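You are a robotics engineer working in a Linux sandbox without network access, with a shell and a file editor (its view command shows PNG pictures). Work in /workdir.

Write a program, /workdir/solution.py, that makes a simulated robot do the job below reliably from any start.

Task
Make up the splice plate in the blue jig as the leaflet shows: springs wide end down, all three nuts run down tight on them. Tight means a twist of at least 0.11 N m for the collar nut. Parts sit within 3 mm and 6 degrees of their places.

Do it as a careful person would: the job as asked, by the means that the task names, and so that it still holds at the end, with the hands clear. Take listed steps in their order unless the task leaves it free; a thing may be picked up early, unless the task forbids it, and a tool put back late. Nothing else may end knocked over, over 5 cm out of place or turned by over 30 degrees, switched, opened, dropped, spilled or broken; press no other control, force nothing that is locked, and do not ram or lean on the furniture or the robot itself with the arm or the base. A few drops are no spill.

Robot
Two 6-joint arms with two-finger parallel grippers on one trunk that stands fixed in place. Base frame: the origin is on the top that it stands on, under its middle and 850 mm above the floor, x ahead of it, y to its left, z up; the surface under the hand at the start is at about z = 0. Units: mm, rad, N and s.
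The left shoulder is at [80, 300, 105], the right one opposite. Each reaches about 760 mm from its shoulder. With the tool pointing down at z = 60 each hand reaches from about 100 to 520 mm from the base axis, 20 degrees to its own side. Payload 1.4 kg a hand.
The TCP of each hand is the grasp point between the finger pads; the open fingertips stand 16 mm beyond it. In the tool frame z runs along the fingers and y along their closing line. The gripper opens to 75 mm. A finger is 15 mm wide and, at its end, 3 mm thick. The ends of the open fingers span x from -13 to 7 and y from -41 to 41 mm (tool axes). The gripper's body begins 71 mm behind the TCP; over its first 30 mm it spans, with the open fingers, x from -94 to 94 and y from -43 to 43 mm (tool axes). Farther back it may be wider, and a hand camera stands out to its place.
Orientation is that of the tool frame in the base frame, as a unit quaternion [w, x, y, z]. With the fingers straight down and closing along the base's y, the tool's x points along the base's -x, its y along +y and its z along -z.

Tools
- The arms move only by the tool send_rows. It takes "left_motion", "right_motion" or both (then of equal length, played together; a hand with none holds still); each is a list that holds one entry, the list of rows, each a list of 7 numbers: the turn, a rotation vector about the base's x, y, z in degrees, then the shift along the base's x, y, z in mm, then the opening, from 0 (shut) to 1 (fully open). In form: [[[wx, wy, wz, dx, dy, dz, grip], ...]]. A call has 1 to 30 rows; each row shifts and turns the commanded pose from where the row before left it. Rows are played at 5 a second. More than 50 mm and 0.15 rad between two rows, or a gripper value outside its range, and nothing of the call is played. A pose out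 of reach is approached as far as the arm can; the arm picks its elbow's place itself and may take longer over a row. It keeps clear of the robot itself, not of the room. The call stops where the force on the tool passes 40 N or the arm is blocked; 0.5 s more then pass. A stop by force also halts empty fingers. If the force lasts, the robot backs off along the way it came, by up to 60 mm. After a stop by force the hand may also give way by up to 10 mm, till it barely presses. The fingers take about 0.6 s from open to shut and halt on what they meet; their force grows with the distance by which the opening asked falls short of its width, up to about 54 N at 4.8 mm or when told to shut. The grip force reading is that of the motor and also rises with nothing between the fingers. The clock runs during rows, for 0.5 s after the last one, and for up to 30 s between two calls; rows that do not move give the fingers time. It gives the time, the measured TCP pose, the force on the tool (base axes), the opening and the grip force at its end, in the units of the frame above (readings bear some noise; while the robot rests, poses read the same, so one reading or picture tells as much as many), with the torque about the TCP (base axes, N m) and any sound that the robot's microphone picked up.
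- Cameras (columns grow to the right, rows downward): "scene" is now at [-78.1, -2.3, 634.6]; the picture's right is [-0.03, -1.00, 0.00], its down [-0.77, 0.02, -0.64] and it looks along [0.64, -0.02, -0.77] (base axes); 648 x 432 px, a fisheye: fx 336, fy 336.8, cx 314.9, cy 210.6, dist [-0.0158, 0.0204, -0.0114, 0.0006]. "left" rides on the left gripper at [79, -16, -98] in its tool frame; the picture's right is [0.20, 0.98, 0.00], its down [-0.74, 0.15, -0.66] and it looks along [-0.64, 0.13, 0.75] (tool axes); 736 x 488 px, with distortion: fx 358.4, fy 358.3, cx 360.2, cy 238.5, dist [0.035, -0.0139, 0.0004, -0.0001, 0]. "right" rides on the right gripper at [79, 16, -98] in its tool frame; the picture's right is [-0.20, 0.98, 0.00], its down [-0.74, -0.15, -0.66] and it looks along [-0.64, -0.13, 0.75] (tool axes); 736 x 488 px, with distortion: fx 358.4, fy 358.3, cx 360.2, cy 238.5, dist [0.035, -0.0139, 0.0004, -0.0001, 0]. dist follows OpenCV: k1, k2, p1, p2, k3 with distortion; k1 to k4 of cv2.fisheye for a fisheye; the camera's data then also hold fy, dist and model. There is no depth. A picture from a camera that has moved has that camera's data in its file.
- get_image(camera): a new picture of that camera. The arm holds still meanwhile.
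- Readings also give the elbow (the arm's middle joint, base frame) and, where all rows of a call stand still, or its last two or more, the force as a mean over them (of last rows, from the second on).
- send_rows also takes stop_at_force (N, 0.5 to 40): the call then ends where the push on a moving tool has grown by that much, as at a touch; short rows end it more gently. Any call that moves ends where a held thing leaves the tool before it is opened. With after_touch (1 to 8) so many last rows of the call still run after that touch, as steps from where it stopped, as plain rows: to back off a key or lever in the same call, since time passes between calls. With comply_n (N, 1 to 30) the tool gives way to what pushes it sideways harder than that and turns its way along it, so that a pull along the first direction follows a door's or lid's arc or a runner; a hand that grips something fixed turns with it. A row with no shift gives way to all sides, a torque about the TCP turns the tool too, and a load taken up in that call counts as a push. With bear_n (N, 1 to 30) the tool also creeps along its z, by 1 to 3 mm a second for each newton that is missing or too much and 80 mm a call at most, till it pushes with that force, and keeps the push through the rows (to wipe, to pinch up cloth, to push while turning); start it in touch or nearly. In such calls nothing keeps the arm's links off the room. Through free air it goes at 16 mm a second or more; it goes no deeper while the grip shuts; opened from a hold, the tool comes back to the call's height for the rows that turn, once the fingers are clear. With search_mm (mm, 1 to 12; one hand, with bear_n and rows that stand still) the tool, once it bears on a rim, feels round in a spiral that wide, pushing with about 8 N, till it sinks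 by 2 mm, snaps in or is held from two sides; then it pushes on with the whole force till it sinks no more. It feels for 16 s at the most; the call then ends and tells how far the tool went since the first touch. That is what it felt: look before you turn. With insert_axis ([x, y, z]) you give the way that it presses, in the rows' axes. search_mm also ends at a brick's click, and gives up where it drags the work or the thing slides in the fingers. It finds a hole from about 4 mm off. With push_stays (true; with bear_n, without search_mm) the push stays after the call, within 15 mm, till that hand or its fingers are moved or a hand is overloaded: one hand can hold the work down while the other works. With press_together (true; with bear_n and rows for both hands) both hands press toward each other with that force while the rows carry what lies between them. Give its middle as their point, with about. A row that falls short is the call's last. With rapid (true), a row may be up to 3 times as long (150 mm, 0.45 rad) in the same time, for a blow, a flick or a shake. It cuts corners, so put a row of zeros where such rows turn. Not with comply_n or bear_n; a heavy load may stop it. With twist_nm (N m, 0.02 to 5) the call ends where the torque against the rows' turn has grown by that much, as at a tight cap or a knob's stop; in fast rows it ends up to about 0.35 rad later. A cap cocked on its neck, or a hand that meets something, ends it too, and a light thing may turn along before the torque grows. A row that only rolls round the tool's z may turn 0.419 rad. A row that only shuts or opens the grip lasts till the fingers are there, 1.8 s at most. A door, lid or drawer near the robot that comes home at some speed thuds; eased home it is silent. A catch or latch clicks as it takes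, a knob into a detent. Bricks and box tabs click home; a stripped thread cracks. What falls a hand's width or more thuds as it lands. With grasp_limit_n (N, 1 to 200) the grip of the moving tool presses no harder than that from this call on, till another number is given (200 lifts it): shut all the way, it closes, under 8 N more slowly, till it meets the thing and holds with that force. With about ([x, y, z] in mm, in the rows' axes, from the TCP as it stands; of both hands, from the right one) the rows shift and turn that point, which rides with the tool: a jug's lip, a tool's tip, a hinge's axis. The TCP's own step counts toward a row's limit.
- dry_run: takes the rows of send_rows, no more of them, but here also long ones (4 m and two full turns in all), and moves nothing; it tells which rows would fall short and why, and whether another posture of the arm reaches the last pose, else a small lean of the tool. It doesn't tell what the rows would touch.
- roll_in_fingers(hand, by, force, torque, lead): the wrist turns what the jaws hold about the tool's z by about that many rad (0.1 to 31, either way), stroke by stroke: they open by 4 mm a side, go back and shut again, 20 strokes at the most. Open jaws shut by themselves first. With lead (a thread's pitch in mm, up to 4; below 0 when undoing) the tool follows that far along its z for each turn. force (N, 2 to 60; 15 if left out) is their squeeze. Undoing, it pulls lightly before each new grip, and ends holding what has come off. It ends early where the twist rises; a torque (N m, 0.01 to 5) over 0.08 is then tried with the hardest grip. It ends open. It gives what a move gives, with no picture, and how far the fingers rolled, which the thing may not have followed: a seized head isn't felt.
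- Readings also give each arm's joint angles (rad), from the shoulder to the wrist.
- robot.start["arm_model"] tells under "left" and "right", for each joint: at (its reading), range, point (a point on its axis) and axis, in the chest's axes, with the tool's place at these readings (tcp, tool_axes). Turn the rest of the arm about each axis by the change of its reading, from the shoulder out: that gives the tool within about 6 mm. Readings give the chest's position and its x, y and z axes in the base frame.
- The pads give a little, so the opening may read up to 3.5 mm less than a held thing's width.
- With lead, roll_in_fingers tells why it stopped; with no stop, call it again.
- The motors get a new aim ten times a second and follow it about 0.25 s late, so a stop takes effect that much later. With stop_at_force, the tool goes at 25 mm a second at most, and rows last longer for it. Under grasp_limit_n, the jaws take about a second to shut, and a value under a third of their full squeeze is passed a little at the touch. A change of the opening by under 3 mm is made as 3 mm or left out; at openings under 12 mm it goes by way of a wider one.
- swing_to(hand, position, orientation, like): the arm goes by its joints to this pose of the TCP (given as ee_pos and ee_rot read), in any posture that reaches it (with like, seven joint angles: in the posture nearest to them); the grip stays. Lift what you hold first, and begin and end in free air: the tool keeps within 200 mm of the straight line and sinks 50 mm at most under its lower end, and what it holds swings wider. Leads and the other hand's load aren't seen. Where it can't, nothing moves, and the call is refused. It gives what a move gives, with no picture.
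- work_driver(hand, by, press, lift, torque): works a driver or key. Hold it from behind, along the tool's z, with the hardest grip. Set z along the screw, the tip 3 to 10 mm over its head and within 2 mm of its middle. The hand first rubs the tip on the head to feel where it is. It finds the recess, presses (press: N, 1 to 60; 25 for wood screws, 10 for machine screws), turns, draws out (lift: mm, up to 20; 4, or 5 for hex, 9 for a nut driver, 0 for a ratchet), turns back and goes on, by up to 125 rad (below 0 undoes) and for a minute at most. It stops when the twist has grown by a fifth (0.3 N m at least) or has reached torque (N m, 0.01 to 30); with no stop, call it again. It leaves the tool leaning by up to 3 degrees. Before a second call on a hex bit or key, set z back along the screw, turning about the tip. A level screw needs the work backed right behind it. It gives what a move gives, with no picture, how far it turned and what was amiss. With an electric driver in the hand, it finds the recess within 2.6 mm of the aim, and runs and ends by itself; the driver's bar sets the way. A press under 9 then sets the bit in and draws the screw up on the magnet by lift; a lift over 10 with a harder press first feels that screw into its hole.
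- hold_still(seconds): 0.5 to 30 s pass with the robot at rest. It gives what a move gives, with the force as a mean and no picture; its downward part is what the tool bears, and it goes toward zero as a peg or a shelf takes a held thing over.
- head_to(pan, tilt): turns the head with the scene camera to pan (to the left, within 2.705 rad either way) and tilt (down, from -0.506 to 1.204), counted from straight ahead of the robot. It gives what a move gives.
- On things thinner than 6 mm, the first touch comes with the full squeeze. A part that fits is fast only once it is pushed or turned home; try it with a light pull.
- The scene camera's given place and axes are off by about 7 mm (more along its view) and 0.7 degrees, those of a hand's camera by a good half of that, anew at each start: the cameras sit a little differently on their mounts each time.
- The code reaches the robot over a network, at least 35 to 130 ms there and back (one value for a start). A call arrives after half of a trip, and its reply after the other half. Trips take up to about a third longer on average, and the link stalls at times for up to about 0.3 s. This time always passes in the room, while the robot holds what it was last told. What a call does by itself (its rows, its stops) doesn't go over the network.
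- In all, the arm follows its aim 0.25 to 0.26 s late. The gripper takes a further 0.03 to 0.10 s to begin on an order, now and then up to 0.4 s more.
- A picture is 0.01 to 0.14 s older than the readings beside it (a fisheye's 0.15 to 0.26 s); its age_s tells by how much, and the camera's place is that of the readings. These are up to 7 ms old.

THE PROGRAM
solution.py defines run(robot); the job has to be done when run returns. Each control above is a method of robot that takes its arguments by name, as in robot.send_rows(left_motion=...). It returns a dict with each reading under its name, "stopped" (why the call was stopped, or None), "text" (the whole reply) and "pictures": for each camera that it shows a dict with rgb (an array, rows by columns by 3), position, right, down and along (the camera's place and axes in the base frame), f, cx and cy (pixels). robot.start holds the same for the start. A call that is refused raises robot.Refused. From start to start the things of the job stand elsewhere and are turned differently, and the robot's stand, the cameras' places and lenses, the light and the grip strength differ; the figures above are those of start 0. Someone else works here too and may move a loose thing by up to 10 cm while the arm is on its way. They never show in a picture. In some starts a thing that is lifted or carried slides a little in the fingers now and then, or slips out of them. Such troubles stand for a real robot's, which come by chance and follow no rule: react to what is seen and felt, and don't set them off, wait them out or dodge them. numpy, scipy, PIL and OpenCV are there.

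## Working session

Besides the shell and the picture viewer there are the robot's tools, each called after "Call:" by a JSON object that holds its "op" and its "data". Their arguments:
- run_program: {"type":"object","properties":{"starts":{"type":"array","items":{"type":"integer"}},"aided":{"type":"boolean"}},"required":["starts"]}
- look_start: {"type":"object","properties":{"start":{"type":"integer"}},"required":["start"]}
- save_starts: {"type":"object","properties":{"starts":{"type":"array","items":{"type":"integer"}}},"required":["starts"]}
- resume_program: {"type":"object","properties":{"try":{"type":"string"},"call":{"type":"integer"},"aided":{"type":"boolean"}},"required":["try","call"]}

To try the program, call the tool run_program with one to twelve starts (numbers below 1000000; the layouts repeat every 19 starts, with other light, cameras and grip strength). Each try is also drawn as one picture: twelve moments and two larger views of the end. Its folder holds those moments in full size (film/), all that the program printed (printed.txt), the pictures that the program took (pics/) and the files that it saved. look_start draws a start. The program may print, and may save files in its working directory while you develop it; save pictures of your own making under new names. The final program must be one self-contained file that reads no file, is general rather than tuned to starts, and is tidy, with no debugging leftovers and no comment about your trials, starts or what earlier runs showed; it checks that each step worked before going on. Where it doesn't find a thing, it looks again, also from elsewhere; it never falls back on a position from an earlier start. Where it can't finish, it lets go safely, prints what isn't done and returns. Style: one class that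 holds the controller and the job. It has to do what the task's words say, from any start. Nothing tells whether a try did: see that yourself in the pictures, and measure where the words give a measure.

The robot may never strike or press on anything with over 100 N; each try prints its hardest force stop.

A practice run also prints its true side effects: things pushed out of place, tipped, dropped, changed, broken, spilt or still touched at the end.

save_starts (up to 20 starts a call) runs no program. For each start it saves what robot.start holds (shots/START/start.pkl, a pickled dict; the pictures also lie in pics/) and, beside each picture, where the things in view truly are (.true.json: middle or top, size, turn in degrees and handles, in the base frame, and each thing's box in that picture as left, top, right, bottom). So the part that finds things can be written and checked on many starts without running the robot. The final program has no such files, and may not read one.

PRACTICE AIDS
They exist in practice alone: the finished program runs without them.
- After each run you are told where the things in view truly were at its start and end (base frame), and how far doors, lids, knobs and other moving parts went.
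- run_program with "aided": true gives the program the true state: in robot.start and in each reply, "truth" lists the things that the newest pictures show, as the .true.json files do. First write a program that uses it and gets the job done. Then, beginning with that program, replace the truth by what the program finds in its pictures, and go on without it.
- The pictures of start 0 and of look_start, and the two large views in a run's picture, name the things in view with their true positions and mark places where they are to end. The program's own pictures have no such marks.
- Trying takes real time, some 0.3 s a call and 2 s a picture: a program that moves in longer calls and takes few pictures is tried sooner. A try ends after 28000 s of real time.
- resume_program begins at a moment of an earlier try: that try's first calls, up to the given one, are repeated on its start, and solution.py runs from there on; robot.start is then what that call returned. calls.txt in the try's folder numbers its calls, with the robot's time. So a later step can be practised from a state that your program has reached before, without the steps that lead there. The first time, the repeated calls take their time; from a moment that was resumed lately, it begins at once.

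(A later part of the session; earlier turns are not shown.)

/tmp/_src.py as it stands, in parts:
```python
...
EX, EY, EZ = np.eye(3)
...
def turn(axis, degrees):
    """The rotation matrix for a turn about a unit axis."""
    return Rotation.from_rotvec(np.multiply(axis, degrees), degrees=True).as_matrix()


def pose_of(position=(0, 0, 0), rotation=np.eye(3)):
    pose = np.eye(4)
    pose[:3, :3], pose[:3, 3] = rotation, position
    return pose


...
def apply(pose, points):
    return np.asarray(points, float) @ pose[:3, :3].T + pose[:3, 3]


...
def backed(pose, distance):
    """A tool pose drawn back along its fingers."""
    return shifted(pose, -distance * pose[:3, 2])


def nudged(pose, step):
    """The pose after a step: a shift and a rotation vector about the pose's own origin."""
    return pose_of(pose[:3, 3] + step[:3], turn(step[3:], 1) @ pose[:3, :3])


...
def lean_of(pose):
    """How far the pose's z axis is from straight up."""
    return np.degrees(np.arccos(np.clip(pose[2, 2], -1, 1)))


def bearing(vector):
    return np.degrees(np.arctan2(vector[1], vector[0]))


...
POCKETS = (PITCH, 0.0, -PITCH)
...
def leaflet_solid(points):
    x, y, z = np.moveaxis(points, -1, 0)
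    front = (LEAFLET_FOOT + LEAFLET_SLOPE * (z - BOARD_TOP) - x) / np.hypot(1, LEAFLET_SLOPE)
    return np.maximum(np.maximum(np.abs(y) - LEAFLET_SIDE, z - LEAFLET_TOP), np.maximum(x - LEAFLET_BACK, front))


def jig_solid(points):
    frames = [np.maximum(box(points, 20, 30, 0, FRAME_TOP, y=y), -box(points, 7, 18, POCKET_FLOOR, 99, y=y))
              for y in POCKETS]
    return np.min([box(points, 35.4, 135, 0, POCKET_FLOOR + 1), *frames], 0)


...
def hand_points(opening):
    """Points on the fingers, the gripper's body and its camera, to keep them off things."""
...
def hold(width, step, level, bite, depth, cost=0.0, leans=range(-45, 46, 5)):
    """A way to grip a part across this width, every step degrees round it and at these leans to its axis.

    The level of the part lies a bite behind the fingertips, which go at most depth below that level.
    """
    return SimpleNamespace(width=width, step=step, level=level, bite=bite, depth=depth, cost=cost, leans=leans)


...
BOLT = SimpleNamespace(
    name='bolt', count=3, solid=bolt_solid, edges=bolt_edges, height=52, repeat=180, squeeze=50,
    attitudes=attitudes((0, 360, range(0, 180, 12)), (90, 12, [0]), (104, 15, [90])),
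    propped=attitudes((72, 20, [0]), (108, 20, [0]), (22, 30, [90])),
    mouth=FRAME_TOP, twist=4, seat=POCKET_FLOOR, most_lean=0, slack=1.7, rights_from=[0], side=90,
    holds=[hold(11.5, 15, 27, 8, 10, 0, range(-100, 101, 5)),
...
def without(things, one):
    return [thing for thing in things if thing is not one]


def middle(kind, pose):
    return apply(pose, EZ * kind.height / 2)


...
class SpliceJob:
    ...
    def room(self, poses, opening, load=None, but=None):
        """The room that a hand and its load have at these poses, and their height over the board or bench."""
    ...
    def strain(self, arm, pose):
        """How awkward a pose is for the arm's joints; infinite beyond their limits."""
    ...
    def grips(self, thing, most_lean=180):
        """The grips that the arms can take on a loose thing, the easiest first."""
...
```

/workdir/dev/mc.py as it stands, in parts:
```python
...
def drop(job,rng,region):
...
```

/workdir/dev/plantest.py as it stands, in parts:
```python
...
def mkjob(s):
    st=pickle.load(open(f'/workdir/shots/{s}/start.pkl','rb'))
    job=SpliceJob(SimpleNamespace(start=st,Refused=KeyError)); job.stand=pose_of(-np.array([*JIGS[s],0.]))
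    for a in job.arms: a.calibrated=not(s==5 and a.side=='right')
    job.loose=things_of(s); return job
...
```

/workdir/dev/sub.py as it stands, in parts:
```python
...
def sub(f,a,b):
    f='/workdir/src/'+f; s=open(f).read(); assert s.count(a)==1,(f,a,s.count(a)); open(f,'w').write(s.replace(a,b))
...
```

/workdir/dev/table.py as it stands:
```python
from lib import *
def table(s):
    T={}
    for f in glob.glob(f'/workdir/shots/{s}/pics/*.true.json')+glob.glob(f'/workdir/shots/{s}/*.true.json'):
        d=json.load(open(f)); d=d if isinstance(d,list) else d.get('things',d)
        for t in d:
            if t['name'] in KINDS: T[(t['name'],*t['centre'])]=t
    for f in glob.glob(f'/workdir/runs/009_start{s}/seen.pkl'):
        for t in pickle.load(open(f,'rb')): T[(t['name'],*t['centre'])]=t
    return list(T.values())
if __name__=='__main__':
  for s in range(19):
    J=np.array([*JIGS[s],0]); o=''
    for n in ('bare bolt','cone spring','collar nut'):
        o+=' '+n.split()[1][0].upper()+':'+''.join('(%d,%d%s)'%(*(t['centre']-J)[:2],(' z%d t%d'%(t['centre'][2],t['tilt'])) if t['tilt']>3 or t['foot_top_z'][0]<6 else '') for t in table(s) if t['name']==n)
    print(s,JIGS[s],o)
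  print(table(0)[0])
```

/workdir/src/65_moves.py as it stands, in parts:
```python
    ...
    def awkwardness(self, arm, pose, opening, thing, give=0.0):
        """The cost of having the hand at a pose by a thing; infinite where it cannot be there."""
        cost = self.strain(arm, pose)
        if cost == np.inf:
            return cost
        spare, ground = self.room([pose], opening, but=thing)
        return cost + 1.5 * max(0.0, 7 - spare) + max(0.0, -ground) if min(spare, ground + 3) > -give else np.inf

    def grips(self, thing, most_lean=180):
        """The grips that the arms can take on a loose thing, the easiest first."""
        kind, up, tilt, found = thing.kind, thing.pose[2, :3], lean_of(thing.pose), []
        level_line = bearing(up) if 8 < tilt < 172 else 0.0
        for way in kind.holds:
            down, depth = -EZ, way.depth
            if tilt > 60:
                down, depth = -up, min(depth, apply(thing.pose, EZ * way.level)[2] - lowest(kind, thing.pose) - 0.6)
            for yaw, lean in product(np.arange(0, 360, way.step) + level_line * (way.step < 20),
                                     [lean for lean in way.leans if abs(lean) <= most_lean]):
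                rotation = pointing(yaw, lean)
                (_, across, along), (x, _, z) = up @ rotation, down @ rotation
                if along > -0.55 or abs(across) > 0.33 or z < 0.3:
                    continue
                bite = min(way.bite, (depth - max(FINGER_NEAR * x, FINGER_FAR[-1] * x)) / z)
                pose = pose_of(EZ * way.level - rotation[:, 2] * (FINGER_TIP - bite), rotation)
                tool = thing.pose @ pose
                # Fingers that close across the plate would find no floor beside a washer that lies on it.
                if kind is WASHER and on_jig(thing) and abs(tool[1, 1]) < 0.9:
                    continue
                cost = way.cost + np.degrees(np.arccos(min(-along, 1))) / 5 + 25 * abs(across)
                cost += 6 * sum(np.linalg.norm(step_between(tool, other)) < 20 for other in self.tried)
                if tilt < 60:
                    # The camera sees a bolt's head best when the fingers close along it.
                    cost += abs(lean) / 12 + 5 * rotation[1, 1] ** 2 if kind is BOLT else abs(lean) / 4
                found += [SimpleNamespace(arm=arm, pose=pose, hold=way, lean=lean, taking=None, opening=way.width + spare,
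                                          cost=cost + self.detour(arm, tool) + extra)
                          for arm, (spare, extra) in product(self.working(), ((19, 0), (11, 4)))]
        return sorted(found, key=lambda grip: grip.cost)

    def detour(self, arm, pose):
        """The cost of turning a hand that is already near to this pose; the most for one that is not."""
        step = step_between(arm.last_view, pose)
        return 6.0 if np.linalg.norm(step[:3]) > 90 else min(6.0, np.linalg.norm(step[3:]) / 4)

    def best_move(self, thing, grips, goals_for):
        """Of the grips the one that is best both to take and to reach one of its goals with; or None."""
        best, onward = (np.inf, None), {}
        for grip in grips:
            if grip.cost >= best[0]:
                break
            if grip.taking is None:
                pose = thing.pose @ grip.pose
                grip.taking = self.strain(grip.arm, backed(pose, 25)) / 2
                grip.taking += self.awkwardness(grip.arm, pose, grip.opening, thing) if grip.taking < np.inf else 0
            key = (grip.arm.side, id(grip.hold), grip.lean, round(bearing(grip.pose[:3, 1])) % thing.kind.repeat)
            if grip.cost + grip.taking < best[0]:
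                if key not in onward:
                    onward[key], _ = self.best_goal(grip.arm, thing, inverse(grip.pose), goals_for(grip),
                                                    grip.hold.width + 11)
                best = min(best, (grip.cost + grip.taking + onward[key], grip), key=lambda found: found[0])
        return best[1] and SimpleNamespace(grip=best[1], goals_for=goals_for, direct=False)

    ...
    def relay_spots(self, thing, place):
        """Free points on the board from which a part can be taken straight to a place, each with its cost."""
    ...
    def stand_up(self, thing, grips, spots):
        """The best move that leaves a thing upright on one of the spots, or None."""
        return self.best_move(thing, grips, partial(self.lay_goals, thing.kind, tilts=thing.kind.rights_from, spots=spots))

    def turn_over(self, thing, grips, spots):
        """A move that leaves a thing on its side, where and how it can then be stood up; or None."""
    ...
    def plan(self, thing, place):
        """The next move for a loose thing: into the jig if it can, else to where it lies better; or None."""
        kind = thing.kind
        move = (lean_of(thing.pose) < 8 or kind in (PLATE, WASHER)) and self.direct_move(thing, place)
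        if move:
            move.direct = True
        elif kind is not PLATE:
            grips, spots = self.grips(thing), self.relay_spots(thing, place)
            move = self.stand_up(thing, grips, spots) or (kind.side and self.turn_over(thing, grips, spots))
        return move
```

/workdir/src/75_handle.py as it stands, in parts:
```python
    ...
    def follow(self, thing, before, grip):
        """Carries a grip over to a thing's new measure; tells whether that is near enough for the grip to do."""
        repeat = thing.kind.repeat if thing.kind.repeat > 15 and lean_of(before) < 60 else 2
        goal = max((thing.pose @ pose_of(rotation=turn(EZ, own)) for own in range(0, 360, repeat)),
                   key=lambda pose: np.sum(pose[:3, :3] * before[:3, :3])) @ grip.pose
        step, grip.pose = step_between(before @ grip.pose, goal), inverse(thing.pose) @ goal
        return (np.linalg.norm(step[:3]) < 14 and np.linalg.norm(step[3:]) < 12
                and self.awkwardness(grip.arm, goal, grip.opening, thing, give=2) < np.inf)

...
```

```bash
cd /workdir; cat src/80_nuts.py src/85_job.py; cat dev/devjob.py dev/e7.py dev/build.sh dev/mc.py
```

```text
    # ------------------------------------------------------------------------- running nuts down

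    def stroke_limits(self, arm, place):
        """The highest and the lowest yaw of the tool between which the arm can turn a nut at a place."""
        spot = np.array([0, place, BOLT_TOP + 15])
        yaws = bearing(spot - self.base_of(arm)) + np.arange(-140, 141, 2)
        runs = groupby(yaws, lambda yaw: self.strain(arm, pose_of(spot, pointing(yaw))) < np.inf)
        longest = max((list(run) for free, run in runs if free), key=len)
        return longest[-1] - 2, longest[0] + 2

    def check_nut(self, view, nut, place):
        """Measures a nut on its bolt."""
        poses = [pose_of((0, place, nut.pose[2, 3] + rise), rotation)
                 for rotation, rise in product(NUT.attitudes[0], (-1.5, 1.5))]
        fit = best_fit(view, NUT, poses, shift_grid(2.5, 0.7), (1, 1, 2, 0.7, 0.7, 15))
        if fit.match < FAINT:
            raise RuntimeError('the nut is no longer on its bolt')
        nut.pose = shifted(fit.pose, EZ * (nut.pose[2, 3] - fit.pose[2, 3]) / 3)

    def regrip(self, arm, nut, place, yaw, highest, squeeze):
        """Opens the fingers, goes back from a yaw as far as the arm can, and grips the nut's flats at a new yaw."""
        def over(heading):
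            flats = NUT.holds[0]
            return pose_of(apply(nut.pose, EZ * flats.level) + EZ * (FINGER_TIP - flats.bite + 1), pointing(heading))

        def on_flats(heading):
            return min(highest, heading - wrapped(heading - bearing(nut.pose[:3, 0]), NUT.repeat))

        self.set_opening(arm, 36)
        start = on_flats(highest - 18)
        self.roll(arm, over(yaw), start - yaw, 16)
        self.check_nut(self.look(arm), nut, place)
        start = on_flats(start)
        for _ in range(2):
            self.settle(arm, over(start), 1.0, 3)
            self.set_opening(arm, 0, grasp_limit_n=squeeze)
            excess = self.opening(arm) - NUT.holds[0].width
            if abs(excess) < 3.5:
                return start
            # The fingers have met the flange below the flats, or the bolt above them.
            nut.pose = shifted(nut.pose, EZ * 2.5 * np.sign(excess))
            self.set_opening(arm, 36)
        raise RuntimeError('the fingers closed badly on the nut')

    def run_down(self, arm, place):
        """Screws the held nut down, stroke by stroke, until it is down and resists a slow turn as well."""
        def yaw_near(expected):
            return expected + wrapped(bearing(-self.tool(arm)[:3, 0]) - expected)

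        highest, lowest_yaw = self.stroke_limits(arm, place)
        nut, arm.held = arm.held, None
        nut.pose = self.tool(arm) @ nut.pose
        self.lost_at = nut.pose[:3, 3]
        yaw, run, stalls = yaw_near((highest + lowest_yaw) / 2), 0.0, 0
        for _ in range(24):
            degrees = max(lowest_yaw - yaw, -60 if stalls else -360)
            sink = -degrees / 360 * THREAD_LEAD + (1.5 if 0 < run < 700 else 0)
            ran = self.roll(arm, self.tool(arm), degrees, 4 if stalls else 16, sink, twist_nm=TIGHT)
            turned, stalls = yaw_near(yaw + degrees / 2) - yaw, 0 if ran else stalls + 1
            nut.pose, run = nudged(nut.pose, np.r_[0, 0, turned / 360 * THREAD_LEAD, 0, 0, turned]), run - turned
            if stalls >= 2 and (run > 1500 or nut.pose[2, 3] < NUT_DOWN + 3):
                self.withdraw(arm)
                self.lost_at = None
                return nut
            yaw = self.regrip(arm, nut, place, yaw + turned, highest, 40 if stalls else 15)
        raise RuntimeError('the nut does not run down')

    # ----------------------------------------------------------------------------------- the job

    def next_part(self, kind, place):
        """The loose part to go on with: one that is at the place already, else the most promising."""
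        def candidates():
            return [thing for thing in self.loose if thing.kind is kind]

        def away(thing):
            return np.linalg.norm(thing.pose[:2, 3] - (0, place)) > 25

        if self.lost_at is not None:
            lost_at, self.lost_at = self.lost_at, None
            if np.linalg.norm(lost_at[:2] - (0, place)) < 60:
                seen = self.inspect_place(kind, place)
                if seen.match > FAIR:
                    self.loose.append(seen)
            self.unseen = dict.fromkeys(SWINGS, LOOKOUTS[np.linalg.norm(LOOKOUTS - lost_at, axis=1).argsort()])
            self.search([kind], FAIR, near=lost_at)
        if not any(promising(thing) for thing in candidates()):
            self.search([kind], FAINT)
        if not candidates():
            raise RuntimeError(f'no {kind.name} was found')
        return min(candidates(), key=lambda thing: (away(thing), thing.failures, thing.match < FAIR, -thing.pose[1, 3]))

    def attempt(self, kind, place):
        """Moves one part of a kind toward its place; tells whether it now sits there."""
        thing, leeway = self.next_part(kind, place), 0.35 * self.touch_ups
        if not sits(thing, place, leeway):
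            entered = has_entered(thing, place)
            thing.failures, self.touch_ups = thing.failures + 1, self.touch_ups + entered
            move = self.approach(thing, place)
            arm, entered = move.grip.arm, has_entered(thing, place)
            self.take(thing, move.grip)
            if not move.direct:
                arm.held.failures = min(0, arm.held.failures - 2)
                self.lift(arm)
                self.lay_down(arm, move.goals_for)
                return False
            if not entered:
                self.lift(arm)
                self.enter(arm, place)
            if kind is NUT:
                thing = self.run_down(arm, place)
            else:
                (self.lower_washer if kind is WASHER else self.lower)(arm, place)
                thing = self.release(arm, place)
                if not sits(thing, place, leeway):
                    return False
        thing.place = place
        self.loose = [other for other in self.loose if not clash(thing, other)]
        self.fitted.append(thing)
        return True

    def recover(self, place):
        """After trouble, sets down what a hand still holds and draws the hands up."""
        for arm in self.arms:
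            if arm.held:
                kind = arm.held.kind
                self.glide(arm, self.lifted(arm, self.tool(arm)), 8)
                spots = [] if kind is PLATE else self.relay_spots(SimpleNamespace(kind=kind, pose=arm.held.home), place)
                self.lay_down(arm, partial(self.lay_goals, kind, tilts=kind.rights_from, spots=spots))
            elif not arm.parked and self.tool(arm)[2, 3] < TRAVEL_HEIGHT + 10:
                self.withdraw(arm, 12 if arm.grip == 0 else 0)

    def fit(self, kind, place):
        """Gets one part to its place, in spite of troubles on the way."""
        trouble, self.tried, self.touch_ups = None, [], 0
        self.unseen = dict.fromkeys(SWINGS, LOOKOUTS)
        for _ in range(20):
            try:
                if trouble:
                    self.recover(place)
                trouble = None
                if self.attempt(kind, place):
                    return
            except self.troubles as error:
                trouble = error
        raise RuntimeError(trouble or f'the {kind.name} does not come to sit at its place')

    def stand_clear(self):
        """Leaves both hands empty and away from the work."""
        with suppress(*self.troubles):
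            self.recover(0.0)
        for arm in self.arms:
            with suppress(*self.troubles):
                if arm.held:
                    self.advance(arm, shifted(self.tool(arm), -EZ * self.tool(arm)[2, 3]))
                    self.let_go(arm)
                self.park(arm)

    def work(self):
        """Does the whole job, and says how it ended."""
        try:
            self.find_jig()
            for arm in self.arms:
                self.calibrate(arm)
            if not self.working():
                raise RuntimeError('neither hand camera finds the jig')
            self.search(STEPS, FAIR, swings=[0])
            for kind in STEPS:
                for place in POCKETS if kind.count > 1 else [0.0]:
                    self.fit(kind, place)
        except self.troubles as error:
            print(f'Stopped, as {error}.')
        self.stand_clear()
        undone = [(kind, kind.count - sum(thing.kind is kind for thing in self.fitted)) for kind in STEPS]
        if any(count for _, count in undone):
            print('Not fitted:', ', '.join(f'{count} x {kind.name}' for kind, count in undone if count))
        else:
            print('The splice plate is made up and its three nuts are tight.')


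def run(robot):
    SpliceJob(robot).work()


# ======================================================================= development harness only
import pickle, time, traceback, os, sys
np.set_printoptions(linewidth=200, suppress=True, precision=2)
KINDS = {'bare bolt': BOLT, 'splice plate': PLATE, 'dished washer': WASHER, 'cone spring': SPRING, 'collar nut': NUT}
TNAME = {k.name: n for n, k in KINDS.items()}
JIGS={0:(280,100),1:(280,100),2:(280,0),3:(280,100),4:(230,50),5:(280,500),6:(230,150),7:(280,50),8:(230,100),9:(280,150),10:(280,100),11:(280,150),12:(230,100),13:(230,0),14:(230,200),15:(230,50),16:(280,150),17:(280,100),18:(280,200)}
START = int(os.getcwd().split('start')[-1].split('_')[0]); J = np.array([*JIGS[START % 19], 0.])
class Logged:
    def __init__(s, robot):
        s._r = robot; s.start = robot.start; s.Refused = robot.Refused; s.log = []; s.views = []
        s.tr = robot.start.get('truth'); s.n = 0
    def __getattr__(s, name):
        f = getattr(s._r, name)
        def call(**k):
            try: o = f(**k)
            except s.Refused as e:
                say('   REFUSED', s.n, name, str(e)[:300])
                if name != 'send_rows': raise
                o = f(**k, rapid=True)
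            s.n += 1
            e = {a: b for a, b in o.items() if a != 'pictures'}
            if o.get('truth'): s.tr = o['truth']
            s.log.append((name, s.n, k, e, 0))
            if 'reach' in o['text'] or 'at its end' in o['text']: say('   SHORT', s.n, [l for l in o['text'].split('\n') if 'reach' in l or 'its end' in l][0][:150])
            if 'ound' in o['text'].replace('round', '').replace('found', ''): say('   SOUND', s.n, [l for l in o['text'].split('\n') if 'ound' in l][0][:150])
            if o.get('stopped'): say('   STOP', s.n, name, o['stopped'])
            return o
        return call
    def save(s): pickle.dump(s.log, open('log.pkl', 'wb')); pickle.dump(s.views, open('views.pkl', 'wb'))
LOGF = open('dev.txt', 'w')
def say(*a): print(*a, file=LOGF, flush=True)
def brief(job, arm, tag=''):
    r = job.reading; t = job.tool(arm)
    say(f"{job.robot.n:4d} t={r['time_s']:.0f} {tag:14s}", arm.side[0], t[:3, 3].round(1), (-t[:2, 2] * 57.3).round(1), 'yaw %.0f' % bearing(-t[:3, 0]), 'F', r[arm.side + '_wrist_force'], 'w', r[arm.side + '_width'], r[arm.side + '_gripper_force'])
class Pk(pickle.Pickler):
    def persistent_id(s, o): return o.name if any(o is k for k in KINDS.values()) else None
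class Un(pickle.Unpickler):
    def persistent_load(s, n): return KINDS[TNAME[n]]
def checkpoint(job, tag):
    job.reading = job.robot.hold_still(seconds=0.5)
    Pk(open(f'ck_{tag}.pkl', 'wb')).dump({k: v for k, v in job.__dict__.items() if k not in ('robot', 'troubles')}); say('CHECKPOINT', tag, job.robot.n); job.robot.save()
def restore(R, path):
    job = Dev.__new__(Dev); job.__dict__.update(Un(open(path, 'rb')).load()); job.robot = R; job.troubles = (RuntimeError, ValueError, cv2.error, R.Refused); job.reading = R.start; return job
def note(job): say('    ', [l for l in job.reading['text'].split('\n') if not l.startswith(('left_', 'right_', 'time_s', 'chest', 'head', 'truth'))])
def vs(job, kind, pose):
    c = middle(kind, pose); T = [t for t in job.robot.tr or [] if t['name'] == TNAME[kind.name]]
    o = f"{kind.name} {c.round(1)} lean {lean_of(pose):.1f} yaw {bearing(pose[:3, 0]):.0f}"
    if T:
        t = min(T, key=lambda t: np.linalg.norm(t['centre'] - J - c)); o += f" | true {t['centre'] - J} tilt {t['tilt']} yaw {t['yaw']}"
    return o
def truths(job, near=None):
    return [(t['name'].split()[1], (t['centre'] - J).astype(int).tolist(), t['tilt'], int(t['yaw'])) for t in job.robot.tr or [] if t['name'] in KINDS and (near is None or np.abs(t['centre'] - J - [0, near, 0])[:2].max() < 30)]
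class Dev(SpliceJob):
    def stamp(self): return f"{self.robot.n:4d} t{self.reading['time_s']:.0f}"
    def look(self, arm):
        t1 = self.tool(arm); v = super().look(arm); R = self.robot
        R.views.append(dict(n=R.n, side=arm.side, pose=v.pose, tool=v.tool, opening=v.opening, anchored=v.anchored, truth=R.tr, mount=arm.mount,
                            held=arm.held and (arm.held.kind.name, arm.held.pose), fitted=[(t.kind.name, t.pose) for t in self.fitted],
                            loose=[(t.kind.name, t.pose) for t in self.loose], tag=sys._getframe(1).f_code.co_name, jump=step_between(t1, v.tool)))
        v.n = R.n; v.jump = step_between(t1, v.tool)
        return v
    def calibrate(self, arm): super().calibrate(arm); say(self.stamp(), 'calibrated', arm.side, arm.calibrated)
    def note(self, thing):
        super().note(thing)
        if any(t is thing for t in self.loose): say(self.stamp(), ' note %.2f' % thing.match, vs(self, thing.kind, thing.pose))
    def search(self, *a, **k):
        say(self.stamp(), 'search', self.lost_at, [k.name for k in self.missing(a[1])]); super().search(*a, **k); say(self.stamp(), 'searched; missing', [k.name for k in self.missing(a[1])])
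    def locate(self, view, thing, *a, **k):
        super().locate(view, thing, *a, **k); say(self.stamp(), ' locate %.2f' % thing.match, vs(self, thing.kind, thing.pose))
    def check_load(self, view, *a, **k):
        h = view.arm.held; b = h.pose; super().check_load(view, *a, **k)
        say(self.stamp(), ' load %.2f' % h.match, 'd', step_between(b, h.pose).round(0), vs(self, h.kind, view.tool @ h.pose), 'jump', view.jump[:3].round(1))
    def check_bolt(self, view, place):
        b = [t for t in self.fitted if t.place == place][0]; p = b.pose; o = super().check_bolt(view, place); say(self.stamp(), ' bolt', p is not b.pose, vs(self, BOLT, b.pose)); return o
    def wriggle(self, arm):
        z = self.underside(arm); super().wriggle(arm); say(self.stamp(), ' WRIGGLE %.1f -> %.1f' % (z, self.underside(arm)))
    def check_seat(self, view, kind, place):
        o = super().check_seat(view, kind, place); say(self.stamp(), ' seat %.2f' % o.match, o.kind and vs(self, kind, o.pose)); return o
    def check_nut(self, view, nut, place):
        b = nut.pose; super().check_nut(view, nut, place); say(self.stamp(), ' nut dz %.1f dyaw %.0f' % (nut.pose[2, 3] - b[2, 3], wrapped(bearing(nut.pose[:3, 0]) - bearing(b[:3, 0]), 60)), vs(self, NUT, nut.pose))
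    def roll(self, arm, start, degrees, *a, **k):
        o = super().roll(arm, start, degrees, *a, **k); r = self.reading
        if degrees < 0: say(self.stamp(), ' roll %.0f' % degrees, o, 'tool', self.tool(arm)[:3, 3].round(1), 'w', r[arm.side + '_width'], 'F', r[arm.side + '_wrist_force'], 'Tz', r[arm.side + '_wrist_torque'][2])
        return o
    def advance(self, arm, goal, *a, **k):
        n = self.robot.n; o = super().advance(arm, goal, *a, **k); say(self.stamp(), f' adv {self.robot.n - n} short {o:.1f} miss', step_between(goal, self.tool(arm))[:3].round(1), 'F', self.reading[arm.side + '_wrist_force']); return o
    def plan(self, thing, place):
        m = super().plan(thing, place); g = m and m.grip
        say(self.stamp(), ' plan', thing.kind.name, place, g and (g.arm.side, 'lean', g.lean, 'lvl', g.hold.level, 'bite', g.hold.bite, 'open', g.opening, 'direct' if m.direct else 'relay')); return m
    def take(self, thing, grip):
        try: super().take(thing, grip)
        finally: say(self.stamp(), ' width', self.opening(grip.arm))
    def let_go(self, arm):
        o = super().let_go(arm); say(self.stamp(), ' let go', vs(self, o.kind, o.pose)); return o
    def attempt(self, kind, place):
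        say(self.stamp(), 'ATTEMPT', kind.name, place, 'cpu %.0f' % time.process_time())
        try: return super().attempt(kind, place)
        except Exception as e: say(self.stamp(), 'TROUBLE', repr(e), [f.name for f in traceback.extract_tb(e.__traceback__)][1:]); raise
    def recover(self, place):
        try: return super().recover(place)
        except Exception as e: say(self.stamp(), 'TROUBLE in recover', repr(e)); raise
    def fit(self, kind, place):
        if any(t.kind is kind and t.place == place for t in self.fitted): return
        checkpoint(self, f'{kind.name}{place:.0f}'); super().fit(kind, place); say(self.stamp(), 'FITTED', kind.name, place, truths(self, place))
def run(robot):
    R = Logged(robot); job = restore(R, RESUME) if RESUME else Dev(R)
    try: main(R, job)
    except Exception as e: say(traceback.format_exc()); print('EXC', repr(e))
    say('END', job.stamp(), 'cpu %.0f' % time.process_time(), truths(job)); R.save()
RESUME = None
def main(R, job):
    job.work(); R.get_image(camera='scene')
#!/bin/bash
# build.sh [experiment file]: concatenates src (+ experiment) into solution.py
cd /workdir
cat src/*.py > /tmp/sol.py
if [ -n "$1" ]; then cat dev/devjob.py "$1" >> /tmp/sol.py; fi
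python -c "import ast;ast.parse(open('/tmp/sol.py').read())" && cp /tmp/sol.py solution.py && wc -l solution.py
# mc.py n seed : planner coverage for dropped bolts
from plantest import *
from multiprocessing import Pool
def drop(job,rng,region):
    P=skin(BOLT.edges); P=np.vstack([P,[(0,0,z) for z in range(12,52,4)]])
    while True:
        x,y=rng.uniform(*region[0]),rng.uniform(*region[1]); hd=rng.uniform(0,360); own=rng.choice([0,180,0,180,90]); best=(99,None)
        for pitch in range(50,131,3):
            Rm=turn(EZ,hd)@turn(EX,pitch)@turn(EZ,own); Q=(P-[0,0,19])@Rm.T+[x,y,0]; zs=np.arange(2,60,.5)
            ok=job.ground(Q[None]+zs[:,None,None]*EZ).min(1)>-.2; bad=np.flatnonzero(~ok); i=bad[-1]+1 if len(bad) else 0
            if i<len(zs) and zs[i]<best[0]: best=(zs[i],pose_of(np.array([x,y,zs[i]])-Rm[:,2]*19,Rm))
        if best[1] is not None and best[0]<45 and leaflet_solid(apply(best[1],P)).min()>.5:
            Q=apply(best[1],P)
            if np.linalg.norm(Q[:,None]-job.parts_about(None)[None],axis=2).min()>3: return best[1]
def work(i):
    rng=np.random.default_rng(i); s=int(rng.integers(19)); job=mkjob(s); k=int(rng.integers(3))
    B=sorted([t for t in job.loose if t.kind is BOLT],key=lambda t:-t.pose[1,3]); k=min(k,len(B)-1)
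    for t,place in zip(B[:k],POCKETS): job.loose=without(job.loose,t); t.pose=pose_of((0,place,BOLT.seat),turn(EZ,90)); job.fitted.append(t)
    t=B[k]; job.loose=without(job.loose,t); place=POCKETS[k]
    t.pose=drop(job,rng,((-85,90),(place-70,place+70))); t.pose=nudged(t.pose,np.r_[rng.normal(0,1,3),0,0,0]); job.loose.append(t); p0=t.pose; o=''; t0=time.process_time()
    for j in range(5):
        m=job.plan(t,place)
        if not m: o+='NONE'; break
        g=m.grip; o+='%s%d/%d(%.0f)'%(g.arm.side[0],g.lean,g.hold.level,g.taking)
        if m.direct: break
        c,goal=job.best_goal(g.arm,t,inverse(g.pose),m.goals_for(g),g.hold.width+11); o+='>(%d,%d t%d) '%(*goal[:2,3],lean_of(goal)+.5)
        t.pose=goal
    return 'NONE' in o,f'{i} L{s} k{k} mid {middle(BOLT,p0).round()} lean {lean_of(p0):.0f} to {bearing(p0[:3,2]):.0f} own {abs(p0[2,0]):.1f}: {o} {time.process_time()-t0:.0f}s',o.count('>')
if __name__=='__main__':
    ids=eval(sys.argv[1]); R=Pool(2).map(work,ids,1)
    print('none',sum(r[0] for r in R),'of',len(R),'relays',np.bincount([r[2] for r in R if not r[0]]))
    for r in R:
        if r[0] or len(sys.argv)>2: print(r[1])
```

```bash
cd /workdir; for d in runs/014_*; do echo $d $(grep -c TROUBLE $d/dev.txt) $(grep -c FITTED $d/dev.txt) $(tail -1 $d/dev.txt | cut -c1-40) $(cat $d/printed.txt | head -2); done; cat dev/plantest.py dev/lg.sh; python dev/table.py | head -40
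```

```text
runs/014_start38 13 5 END 432 t627 cpu 81 [('plate', [0, 3, 4 Stopped, as the washer is no longer where it was seen. Not fitted: 2 x washer, 3 x spring, 3 x nut
runs/014_start39 11 1 END 432 t839 cpu 259 [('plate', [-1, 29 Stopped, as the bolt is no longer where it was seen. Not fitted: 2 x bolt, 1 x plate, 3 x washer, 3 x spring, 3 x nut
runs/014_start40 12 4 END 388 t590 cpu 127 [('plate', [0, -4, Stopped, as the washer is no longer where it was seen. Not fitted: 3 x washer, 3 x spring, 3 x nut
runs/014_start41 17 6 END 3282 t8032 cpu 1989 [('plate', [1, - Stopped, as the washer is no longer where it was seen. Not fitted: 1 x washer, 3 x spring, 3 x nut
runs/014_start43 15 2 END 471 t1230 cpu 524 [('plate', [0, 29 Stopped, as the bolt cannot be gripped where it lies. Not fitted: 1 x bolt, 1 x plate, 3 x washer, 3 x spring, 3 x nut
runs/014_start44 2 13 END 973 t1512 cpu 190 [('plate', [0, -2 The splice plate is made up and its three nuts are tight.
runs/014_start46 7 13 END 1140 t1807 cpu 246 [('plate', [0, 2, The splice plate is made up and its three nuts are tight.
runs/014_start49 6 13 END 1251 t1851 cpu 242 [('plate', [0, -4 The splice plate is made up and its three nuts are tight.
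runs/014_start51 27 6 END 699 t1056 cpu 172 [('plate', [0, -4 Stopped, as the washer is no longer where it was seen. Not fitted: 1 x washer, 3 x spring, 3 x nut
runs/014_start54 2 13 END 1154 t1706 cpu 192 [('plate', [-1, - The splice plate is made up and its three nuts are tight.
runs/014_start55 16 2 END 800 t2630 cpu 1325 [('plate', [0, 2 Stopped, as the bolt is no longer where it was seen. Not fitted: 1 x bolt, 1 x plate, 3 x washer, 3 x spring, 3 x nut
runs/014_start56 10 13 END 1861 t3248 cpu 512 [('plate', [0, -4 The splice plate is made up and its three nuts are tight.
from lib import *
from table import table
import time
def things_of(s):
    J=np.array([*JIGS[s],0]); out=[]
    for t in table(s):
        k=KINDS[t['name']]; c=np.array(t['centre'])-J
        Rm=turn(EZ,t['yaw'])
        if t['tilt']>3: Rm=(turn(EX,t['tilt'])@Rm) if t['tilt']<60 else Rm@turn(EX,t['tilt'])
        out.append(SimpleNamespace(kind=k,pose=pose_of(c-Rm[:,2]*k.height/2,Rm),match=1,failures=0))
    return out
def mkjob(s):
    st=pickle.load(open(f'/workdir/shots/{s}/start.pkl','rb'))
    job=SpliceJob(SimpleNamespace(start=st,Refused=KeyError)); job.stand=pose_of(-np.array([*JIGS[s],0.]))
    for a in job.arms: a.calibrated=not(s==5 and a.side=='right')
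    job.loose=things_of(s); return job
if __name__=='__main__':
  for s in map(int,sys.argv[1:]):
    job=mkjob(s); o=''; t0=time.time()
    for kind in (BOLT,PLATE,WASHER,SPRING,NUT):
        T=sorted([t for t in job.loose if t.kind is kind],key=lambda t:-t.pose[1,3]); o+=' | '+kind.name[0].upper()
        for t,place in zip(T,[0] if kind is PLATE else POCKETS):
            o+=' '
            for i in range(5):
                m=job.plan(t,place)
                if m is None: o+='NONE(%d,%d)'%tuple(t.pose[:2,3]); break
                g=m.grip; o+='%s%d'%(g.arm.side[0],g.lean)
                if m.direct:
                    job.loose=without(job.loose,t); t.pose=pose_of((0,place,kind.seat),turn(EZ,90)); job.fitted.append(t); o+=('[%d %d]'%job.stroke_limits(g.arm,place) if kind is NUT else ''); break
                c,goal=job.best_goal(g.arm,t,inverse(g.pose),m.goals_for(g),g.hold.width+11); o+='>(%d,%d t%d)'%(*goal[:2,3],lean_of(goal)+.5)
                if lean_of(goal)<60: goal=pose_of((*goal[:2,3],12),turn(EZ,17))
                t.pose=goal
    print(s,o,'%.0fs'%(time.time()-t0),flush=True)
#!/bin/bash
# lg.sh run from to : compact log between call numbers
awk -v a=$2 -v b=$3 '$1+0>=a && $1+0<=b || (/SHORT|STOP|SOUND|REFUSED/ && $2+0>=a && $2+0<=b)' /workdir/runs/$1/dev.txt | sed -e 's/ jump .*//; s/ F \[.*//; s/  */ /g; s/\[ /[/g; s/\.\([] ]\)/\1/g; s/RuntimeError//; s/yaw \(-*[0-9]*\)\.0/yaw \1/; s/'"'"'//g' | cut -c1-170
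0 (280, 100)  B:(-56,230)(-74,314)(-70,112) S:(64,-268)(89,-324)(70,-385) N:(35,-195)(140,-320)(-48,-413)
1 (280, 100)  B:(188,452 z6 t90)(177,260)(71,-40) S:(-99,-219)(191,-275)(115,-439 z17 t27) N:(23,-200)(210,-352)(193,-441 z7 t0)
2 (280, 0)  B:(189,313)(225,266)(-58,162) S:(-90,-5)(70,-320)(108,-435 z18 t35) N:(-68,-121)(140,-320)
3 (280, 100)  B:(181,308)(122,443 z26 t0) S:(62,-247)(70,-320)(205,-338) N:(40,-165)(125,-333)(140,-385)
4 (230, 50)  B:(104,443 z26 t0)(222,270)(186,362) S:(70,-255)(70,-320)(146,-412) N:(-80,-135)(140,-320)(202,-396)
5 (280, 500)  B:(161,327)(-56,201)(-57,337) S:(64,-267)(70,-320)(80,-414) N:(-45,-204)(140,-320)(-64,-438 z7 t0)
6 (230, 150)  B:(164,319)(140,242) S:(70,-255)(70,-320)(177,-449 z11 t0) N:(-78,-139)(58,-363)(238,-364)
7 (280, 50)  B:(155,242)(-85,335)(-80,262) S:(57,-193)(65,-305)(92,-423) N:(-71,-82)(115,-324)(152,-422)
8 (230, 100)  B:(195,400)(156,286)(163,346) S:(70,-255)(171,-318)(199,-390) N:(117,-269)(118,-333)(138,-435 z13 t36)
9 (280, 150)  B:(-73,211)(166,407)(-67,26) S:(70,-255)(77,-342)(90,-392) N:(-94,-219)(140,-320)(231,-406)
10 (280, 100)  B:(60,304)(194,305)(-68,317) S:(199,-253)(82,-335)(54,-401) N:(219,-307)(52,-218)(138,-438 z7 t0)
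11 (280, 150)  B:(-69,221)(164,478 z6 t90)(192,285) S:(70,-255)(70,-320)(73,-404) N:(68,-201)(150,-319)(123,-460 z7 t180)
12 (230, 100)  B:(132,365)(172,267)(60,372) S:(55,-278)(217,-328)(71,-414) N:(140,-255)(205,-407)(123,-400)
13 (230, 0)  B:(162,466 z6 t90)(212,279) S:(70,-255)(70,-320)(70,-385) N:(117,-243)(177,-320)(154,-411)
14 (230, 200)  B:(219,289)(-84,282)(-72,118) S:(70,-255)(70,-320)(70,-385) N:(-30,-174)(140,-320)(219,-424)
15 (230, 50)  B:(-64,168)(193,360)(211,274) S:(70,-255)(61,-347)(209,-384) N:(-51,-166)(161,-369)
16 (280, 150)  B:(165,251)(-58,298)(170,349) S:(93,-249)(70,-320)(100,-439 z17 t28) N:(67,-36)(60,-372)(213,-434 z13 t40)
17 (280, 100)  B:(-99,234)(173,412) S:(-66,-196)(69,-338)(70,-385) N:(62,-193)(172,-318)(114,-414)
18 (280, 200)  B:(144,235)(66,-41)(-88,198) S:(83,-252)(73,-311)(74,-438 z17 t29) N:(34,-173)(127,-331)(219,-460 z7 t180)
{'name': 'splice plate', 'centre': [280.0, 393.0, 27.0], 'size': [250.0, 48.0, 6.0], 'yaw': -90.0, 'tilt': 0, 'foot_top_z': [24.0, 30.0], 'box': [311, -6, 744, 165]}
```

```bash
cd /workdir/dev; export OMP_NUM_THREADS=1 OPENBLAS_NUM_THREADS=1; time python mc.py "[13,18,19,21,27,37,40,42,44,48,49,51,62,71,76]"
```

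```text
none 15 of 15 relays []
13 L17 k1 mid [80. 10. 19.] lean 89 to -89 own 0.0: NONE 1s
18 L16 k1 mid [ 44. -36.  32.] lean 125 to -60 own 0.8: NONE 1s
19 L11 k1 mid [ 78. -38.  18.] lean 89 to -68 own 0.0: NONE 1s
21 L5 k2 mid [ 24. -77.  35.] lean 92 to -58 own 0.0: NONE 1s
27 L0 k2 mid [ -24. -150.   24.] lean 80 to 26 own 0.0: NONE 1s
37 L3 k1 mid [ 25. -61.  32.] lean 89 to 163 own 0.0: NONE 1s
40 L10 k2 mid [ 38. -44.  31.] lean 119 to -69 own 0.0: NONE 1s
42 L1 k2 mid [-16. -47.  35.] lean 98 to 161 own 0.0: NONE 1s
44 L12 k0 mid [-40.  80.  25.] lean 113 to -101 own 0.0: NONE 1s
48 L2 k1 mid [12.  5. 43.] lean 92 to 160 own 1.0: NONE 1s
49 L0 k1 mid [ 14. -11.  41.] lean 95 to 135 own 1.0: NONE 1s
51 L7 k2 mid [ -26. -136.   33.] lean 101 to -10 own 1.0: NONE 1s
62 L8 k1 mid [52. 41. 24.] lean 113 to 14 own 0.0: NONE 1s
71 L18 k0 mid [  4. 141.  29.] lean 128 to 139 own 0.0: NONE 1s
76 L10 k2 mid [ -31. -100.   37.] lean 104 to -102 own 0.0: NONE 1s
real	0m7.313s
user	0m13.439s
sys	0m0.112s
```

```bash
cd /workdir/dev; export OMP_NUM_THREADS=1 OPENBLAS_NUM_THREADS=1; cat > mc2.py <<'EOF'
from mc import *
def setup(i):
    rng=np.random.default_rng(i); s=int(rng.integers(19)); job=mkjob(s); k=int(rng.integers(3))
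    B=sorted([t for t in job.loose if t.kind is BOLT],key=lambda t:-t.pose[1,3]); k=min(k,len(B)-1)
    for t,place in zip(B[:k],POCKETS): job.loose=without(job.loose,t); t.pose=pose_of((0,place,BOLT.seat),turn(EZ,90)); job.fitted.append(t)
    t=B[k]; job.loose=without(job.loose,t); place=POCKETS[k]
    t.pose=drop(job,rng,((-85,90),(place-70,place+70))); t.pose=nudged(t.pose,np.r_[rng.normal(0,1,3),0,0,0]); job.loose.append(t)
    return job,t,place
def why(i):
    job,t,place=setup(i); G=job.grips(t); out=[]
    for g in G:
        pose=t.pose@g.pose
        if job.strain(g.arm,pose)<np.inf and job.strain(g.arm,backed(pose,25))<np.inf:
            c=apply(pose,hand_points(round(g.opening)))
            sp,gr=job.room([pose],g.opening,but=t)
            out.append((min(sp,gr+3),g.arm.side[0],g.lean,g.hold.level,g.opening,'leaf %.1f jig %.1f board %.1f'%(leaflet_solid(c).min(),jig_solid(c).min(),gr)))
    out.sort(key=lambda o:-o[0])
    return f'{i} mid {middle(BOLT,t.pose).round()} lean {lean_of(t.pose):.0f} to {bearing(t.pose[:3,2]):.0f} own {abs(t.pose[2,0]):.1f} n {len(G)} reach {len(out)} ok {sum(o[0]>0 for o in out)}\n'+'\n'.join('    %.1f %s %s %s %s %s'%o for o in out[:2])
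if __name__=='__main__':
    for r in Pool(2).map(why,eval(sys.argv[1]),1): print(r)
EOF
time python mc2.py "[13,18,19,21,27,37,40,42,44,48,49,51,62,71,76]"
```

```text
13 mid [80. 10. 19.] lean 89 to -89 own 0.0 n 856 reach 282 ok 0
    -4.2 l 95 27 22.5 leaf 2.8 jig 18.0 board -2.4
    -4.2 l 100 27 22.5 leaf 2.8 jig 17.5 board -2.4
18 mid [ 44. -36.  32.] lean 125 to -60 own 0.8 n 508 reach 168 ok 0
    -2.5 l 150 41 22.5 leaf 30.7 jig -2.0 board 3.1
    -2.5 l 145 41 22.5 leaf 30.2 jig -2.0 board 3.4
19 mid [ 78. -38.  18.] lean 89 to -68 own 0.0 n 856 reach 224 ok 0
    -2.3 l 100 27 22.5 leaf 4.7 jig 16.5 board -3.4
    -2.7 l 95 27 22.5 leaf 4.3 jig 17.0 board -3.4
21 mid [ 24. -77.  35.] lean 92 to -58 own 0.0 n 408 reach 302 ok 0
    -1.5 l -105 41 22.5 leaf 50.8 jig -1.0 board 17.0
    -1.7 l -100 41 22.5 leaf 43.4 jig -1.2 board 17.0
27 mid [ -24. -150.   24.] lean 80 to 26 own 0.0 n 920 reach 380 ok 0
    -0.6 l 95 27 22.5 leaf 79.1 jig -0.1 board 2.5
    -0.6 r 95 27 22.5 leaf 79.1 jig -0.1 board 2.5
37 mid [ 25. -61.  32.] lean 89 to 163 own 0.0 n 856 reach 440 ok 0
    -1.8 l -80 41 22.5 leaf 44.8 jig -1.3 board 13.7
    -1.8 r -80 41 22.5 leaf 44.8 jig -1.3 board 13.7
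40 mid [ 38. -44.  31.] lean 119 to -69 own 0.0 n 588 reach 212 ok 0
    -5.0 r 100 27 30.5 leaf 4.8 jig -4.5 board 10.5
    -5.0 r 100 27 22.5 leaf 4.8 jig -4.5 board 10.5
42 mid [-16. -47.  35.] lean 98 to 161 own 0.0 n 780 reach 398 ok 0
    -0.5 l -100 41 22.5 leaf 59.8 jig 0.0 board 15.0
    -0.5 r -100 41 22.5 leaf 59.8 jig 0.0 board 15.0
44 mid [-40.  80.  25.] lean 113 to -101 own 0.0 n 636 reach 296 ok 0
    -6.8 l 70 27 30.5 leaf 108.8 jig -6.3 board -4.0
    -7.0 l -120 41 22.5 leaf 100.1 jig -6.5 board 1.1
48 mid [12.  5. 43.] lean 92 to 160 own 1.0 n 816 reach 432 ok 0
    -0.4 r 70 41 22.5 leaf 90.1 jig 0.1 board 20.0
    -0.5 r 90 41 30.5 leaf 51.5 jig -0.0 board 24.0
49 mid [ 14. -11.  41.] lean 95 to 135 own 1.0 n 828 reach 320 ok 0
    -0.4 r 90 41 22.5 leaf 75.5 jig 0.1 board 17.8
    -0.5 r 95 41 22.5 leaf 65.7 jig 0.0 board 18.0
51 mid [ -26. -136.   33.] lean 101 to -10 own 1.0 n 748 reach 260 ok 0
    -1.6 r 90 27 30.5 leaf 46.3 jig -1.1 board 8.0
    -1.6 r 95 27 22.5 leaf 55.0 jig -1.1 board 9.2
62 mid [52. 41. 24.] lean 113 to 14 own 0.0 n 636 reach 104 ok 17
    1.2 l 135 41 22.5 leaf 16.2 jig 10.9 board -1.8
    1.2 r 135 41 22.5 leaf 16.2 jig 10.9 board -1.8
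71 mid [  4. 141.  29.] lean 128 to 139 own 0.0 n 492 reach 218 ok 0
    -1.0 l -115 41 22.5 leaf 47.7 jig 0.2 board -2.2
    -1.0 l -110 41 22.5 leaf 54.3 jig 0.3 board -2.6
76 mid [ -31. -100.   37.] lean 104 to -102 own 0.0 n 732 reach 242 ok 0
    -0.8 r -65 41 22.5 leaf 111.3 jig -0.3 board 10.5
    -0.8 r -60 41 22.5 leaf 111.1 jig -0.3 board 6.6
real	0m3.729s
user	0m6.776s
sys	0m0.096s
```

```bash
cd /workdir/dev; export OMP_NUM_THREADS=1 OPENBLAS_NUM_THREADS=1; cat > /tmp/ed.py <<'EOF'
import sys; sys.path.insert(0,'/workdir/dev')
from sub import sub, func
f='/workdir/src/65_moves.py'
sub(f,'''        """The cost of having the hand at a pose by a thing; infinite where it cannot be there."""''',
'''        """The cost of having the hand at a pose by a thing; infinite where it lacks more room than give."""''')
sub(f,'''        return cost + 1.5 * max(0.0, 7 - spare) + max(0.0, -ground) if min(spare, ground + 3) > -give else np.inf
''','''        lack = max(0.0, -spare, -ground - 3)
        return cost + 1.5 * max(0.0, 7 - spare) + max(0.0, -ground) + 10 * lack if lack <= give else np.inf
''')
sub(f,'''    def grips(self, thing, most_lean=180):''','''    def grips(self, thing, most_lean=180, give=0.0):''')
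sub(f,'''                found += [SimpleNamespace(arm=arm, pose=pose, hold=way, lean=lean, taking=None, opening=way.width + spare,
                                          cost=cost + self.detour(arm, tool) + extra)''','''                found += [SimpleNamespace(arm=arm, pose=pose, hold=way, lean=lean, give=give, taking=None,
                                          opening=way.width + spare, cost=cost + self.detour(arm, tool) + extra)''')
sub(f,'''                grip.taking += self.awkwardness(grip.arm, pose, grip.opening, thing) if grip.taking < np.inf else 0
''','''                if grip.taking < np.inf:
                    grip.taking += self.awkwardness(grip.arm, pose, grip.opening, thing, grip.give)
''')
sub(f,'''            grips, spots = self.grips(thing), self.relay_spots(thing, place)
            move = self.stand_up(thing, grips, spots) or (kind.side and self.turn_over(thing, grips, spots))
        return move''','''            spots = self.relay_spots(thing, place)
            # Where there is no grip with room to spare, the fingers may feel their way until they touch.
            for give in (0.0, 7.0):
                grips = [] if move else self.grips(thing, give=give)
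                move = move or self.stand_up(thing, grips, spots) or (kind.side and self.turn_over(thing, grips, spots))
        return move''')
sub('/workdir/src/75_handle.py','thing, give=2) < np.inf)','thing, grip.give + 2) < np.inf)')
EOF
cat sub.py; python /tmp/ed.py; time python mc.py "[13,18,19,21,27,37,40,42,44,48,49,51,62,71,76]" all
```

```text
import re
def sub(f,a,b):
    f='/workdir/src/'+f; s=open(f).read(); assert s.count(a)==1,(f,a,s.count(a)); open(f,'w').write(s.replace(a,b))
def func(f,name,text,indent='    '):
    """replaces a whole function/method (with its decorator)"""
    f='/workdir/src/'+f; s=open(f).read()
    m=re.search(r'^(%s@\w+.*\n)?%sdef %s\(.*?(?=^\n+%s(def |@|# -)|^\n\n\S|\Z)'%(indent,indent,name,indent),s,flags=re.S|re.M) if False else None
    L=s.split('\n'); i=[k for k,l in enumerate(L) if l.startswith(f'{indent}def {name}(')]; assert len(i)==1,(f,name); i=i[0]; j=i+1
    while j<len(L) and (not L[j].strip() or L[j].startswith(indent+' ')): j+=1
    while not L[j-1].strip(): j-=1
    if L[i-1].startswith(indent+'@'): i-=1
    new=text.strip('\n').split('\n') if text else []
    if not text: j+=1 if indent else 2
    open(f,'w').write('\n'.join(L[:i]+new+L[j:]))
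none 15 of 15 relays []
13 L17 k1 mid [80. 10. 19.] lean 89 to -89 own 0.0: NONE 1s
18 L16 k1 mid [ 44. -36.  32.] lean 125 to -60 own 0.8: NONE 1s
19 L11 k1 mid [ 78. -38.  18.] lean 89 to -68 own 0.0: NONE 1s
21 L5 k2 mid [ 24. -77.  35.] lean 92 to -58 own 0.0: NONE 1s
27 L0 k2 mid [ -24. -150.   24.] lean 80 to 26 own 0.0: NONE 1s
37 L3 k1 mid [ 25. -61.  32.] lean 89 to 163 own 0.0: NONE 1s
40 L10 k2 mid [ 38. -44.  31.] lean 119 to -69 own 0.0: NONE 1s
42 L1 k2 mid [-16. -47.  35.] lean 98 to 161 own 0.0: NONE 1s
44 L12 k0 mid [-40.  80.  25.] lean 113 to -101 own 0.0: NONE 1s
48 L2 k1 mid [12.  5. 43.] lean 92 to 160 own 1.0: NONE 1s
49 L0 k1 mid [ 14. -11.  41.] lean 95 to 135 own 1.0: NONE 1s
51 L7 k2 mid [ -26. -136.   33.] lean 101 to -10 own 1.0: NONE 1s
62 L8 k1 mid [52. 41. 24.] lean 113 to 14 own 0.0: NONE 1s
71 L18 k0 mid [  4. 141.  29.] lean 128 to 139 own 0.0: NONE 1s
76 L10 k2 mid [ -31. -100.   37.] lean 104 to -102 own 0.0: NONE 1sTraceback (most recent call last):
  File "/tmp/ed.py", line 4, in <module>
    sub(f,'''        """The cost of having the hand at a pose by a thing; infinite where it cannot be there."""''',
    ~~~^^^^^^^^^^^^^^^^^^^^^^^^^^^^^^^^^^^^^^^^^^^^^^^^^^^^^^^^^^^^^^^^^^^^^^^^^^^^^^^^^^^^^^^^^^^^^^^^^^^^^^^^^^^^
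    '''        """The cost of having the hand at a pose by a thing; infinite where it lacks more room than give."""''')
    ^^^^^^^^^^^^^^^^^^^^^^^^^^^^^^^^^^^^^^^^^^^^^^^^^^^^^^^^^^^^^^^^^^^^^^^^^^^^^^^^^^^^^^^^^^^^^^^^^^^^^^^^^^^^^^^^^^^
  File "/workdir/dev/sub.py", line 3, in sub
    f='/workdir/src/'+f; s=open(f).read(); assert s.count(a)==1,(f,a,s.count(a)); open(f,'w').write(s.replace(a,b))
                           ~~~~^^^
FileNotFoundError: [Errno 2] No such file or directory: '/workdir/src//workdir/src/65_moves.py'

real	0m7.733s
user	0m14.007s
sys	0m0.120s
```

```bash
cd /workdir/dev; export OMP_NUM_THREADS=1 OPENBLAS_NUM_THREADS=1; sed -i 's#/workdir/src/##g' /tmp/ed.py; python /tmp/ed.py && time python mc.py "[13,18,19,21,27,37,40,42,44,48,49,51,62,71,76]" all
```

```text
none 0 of 15 relays [0 6 9]
13 L17 k1 mid [80. 10. 19.] lean 89 to -89 own 0.0: r-60/41(67)>(-66,-90 t0) l0/27(0) 1s
18 L16 k1 mid [ 44. -36.  32.] lean 125 to -60 own 0.8: r125/41(52)>(29,-206 t90) l-55/41(0)>(30,-180 t0) l0/27(0) 4s
19 L11 k1 mid [ 78. -38.  18.] lean 89 to -68 own 0.0: r-85/27(65)>(-1,-198 t90) l-45/27(0)>(-20,-180 t0) l0/27(0) 5s
21 L5 k2 mid [ 24. -77.  35.] lean 92 to -58 own 0.0: l-90/41(36)>(48,-198 t90) l-50/41(1)>(-66,-300 t0) l0/27(0) 4s
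27 L0 k2 mid [ -24. -150.   24.] lean 80 to 26 own 0.0: r60/41(72)>(-66,-180 t0) l0/27(0) 2s
37 L3 k1 mid [ 25. -61.  32.] lean 89 to 163 own 0.0: r-45/41(31)>(-66,-180 t0) l0/27(0) 2s
40 L10 k2 mid [ 38. -44.  31.] lean 119 to -69 own 0.0: r-100/27(83)>(-1,-198 t90) r60/41(7)>(-66,-180 t0) l0/27(0) 4s
42 L1 k2 mid [-16. -47.  35.] lean 98 to 161 own 0.0: r60/41(61)>(-66,-60 t0) l0/27(0) 2s
44 L12 k0 mid [-40.  80.  25.] lean 113 to -101 own 0.0: l70/27(93)>(6,-180 t90) r60/41(5)>(30,-180 t0) l0/27(0) 4s
48 L2 k1 mid [12.  5. 43.] lean 92 to 160 own 1.0: r45/41(18)>(-66,-60 t0) l0/27(0) 2s
49 L0 k1 mid [ 14. -11.  41.] lean 95 to 135 own 1.0: r90/41(15)>(-92,-180 t90) r60/41(2)>(-66,-180 t0) l0/27(0) 4s
51 L7 k2 mid [ -26. -136.   33.] lean 101 to -10 own 1.0: r90/27(28)>(-92,-180 t90) r60/41(1)>(-66,-180 t0) r0/27(0) 3s
62 L8 k1 mid [52. 41. 24.] lean 113 to 14 own 0.0: l125/41(60)>(30,-154 t90) r-55/41(0)>(30,-180 t0) l0/27(0) 4s
71 L18 k0 mid [  4. 141.  29.] lean 128 to 139 own 0.0: l-110/41(25)>(-92,-180 t90) r55/41(2)>(-66,-180 t0) l0/27(0) 3s
76 L10 k2 mid [ -31. -100.   37.] lean 104 to -102 own 0.0: r-55/41(28)>(-66,-90 t0) l0/27(0) 1s
real	0m23.376s
user	0m44.880s
sys	0m0.110s
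```

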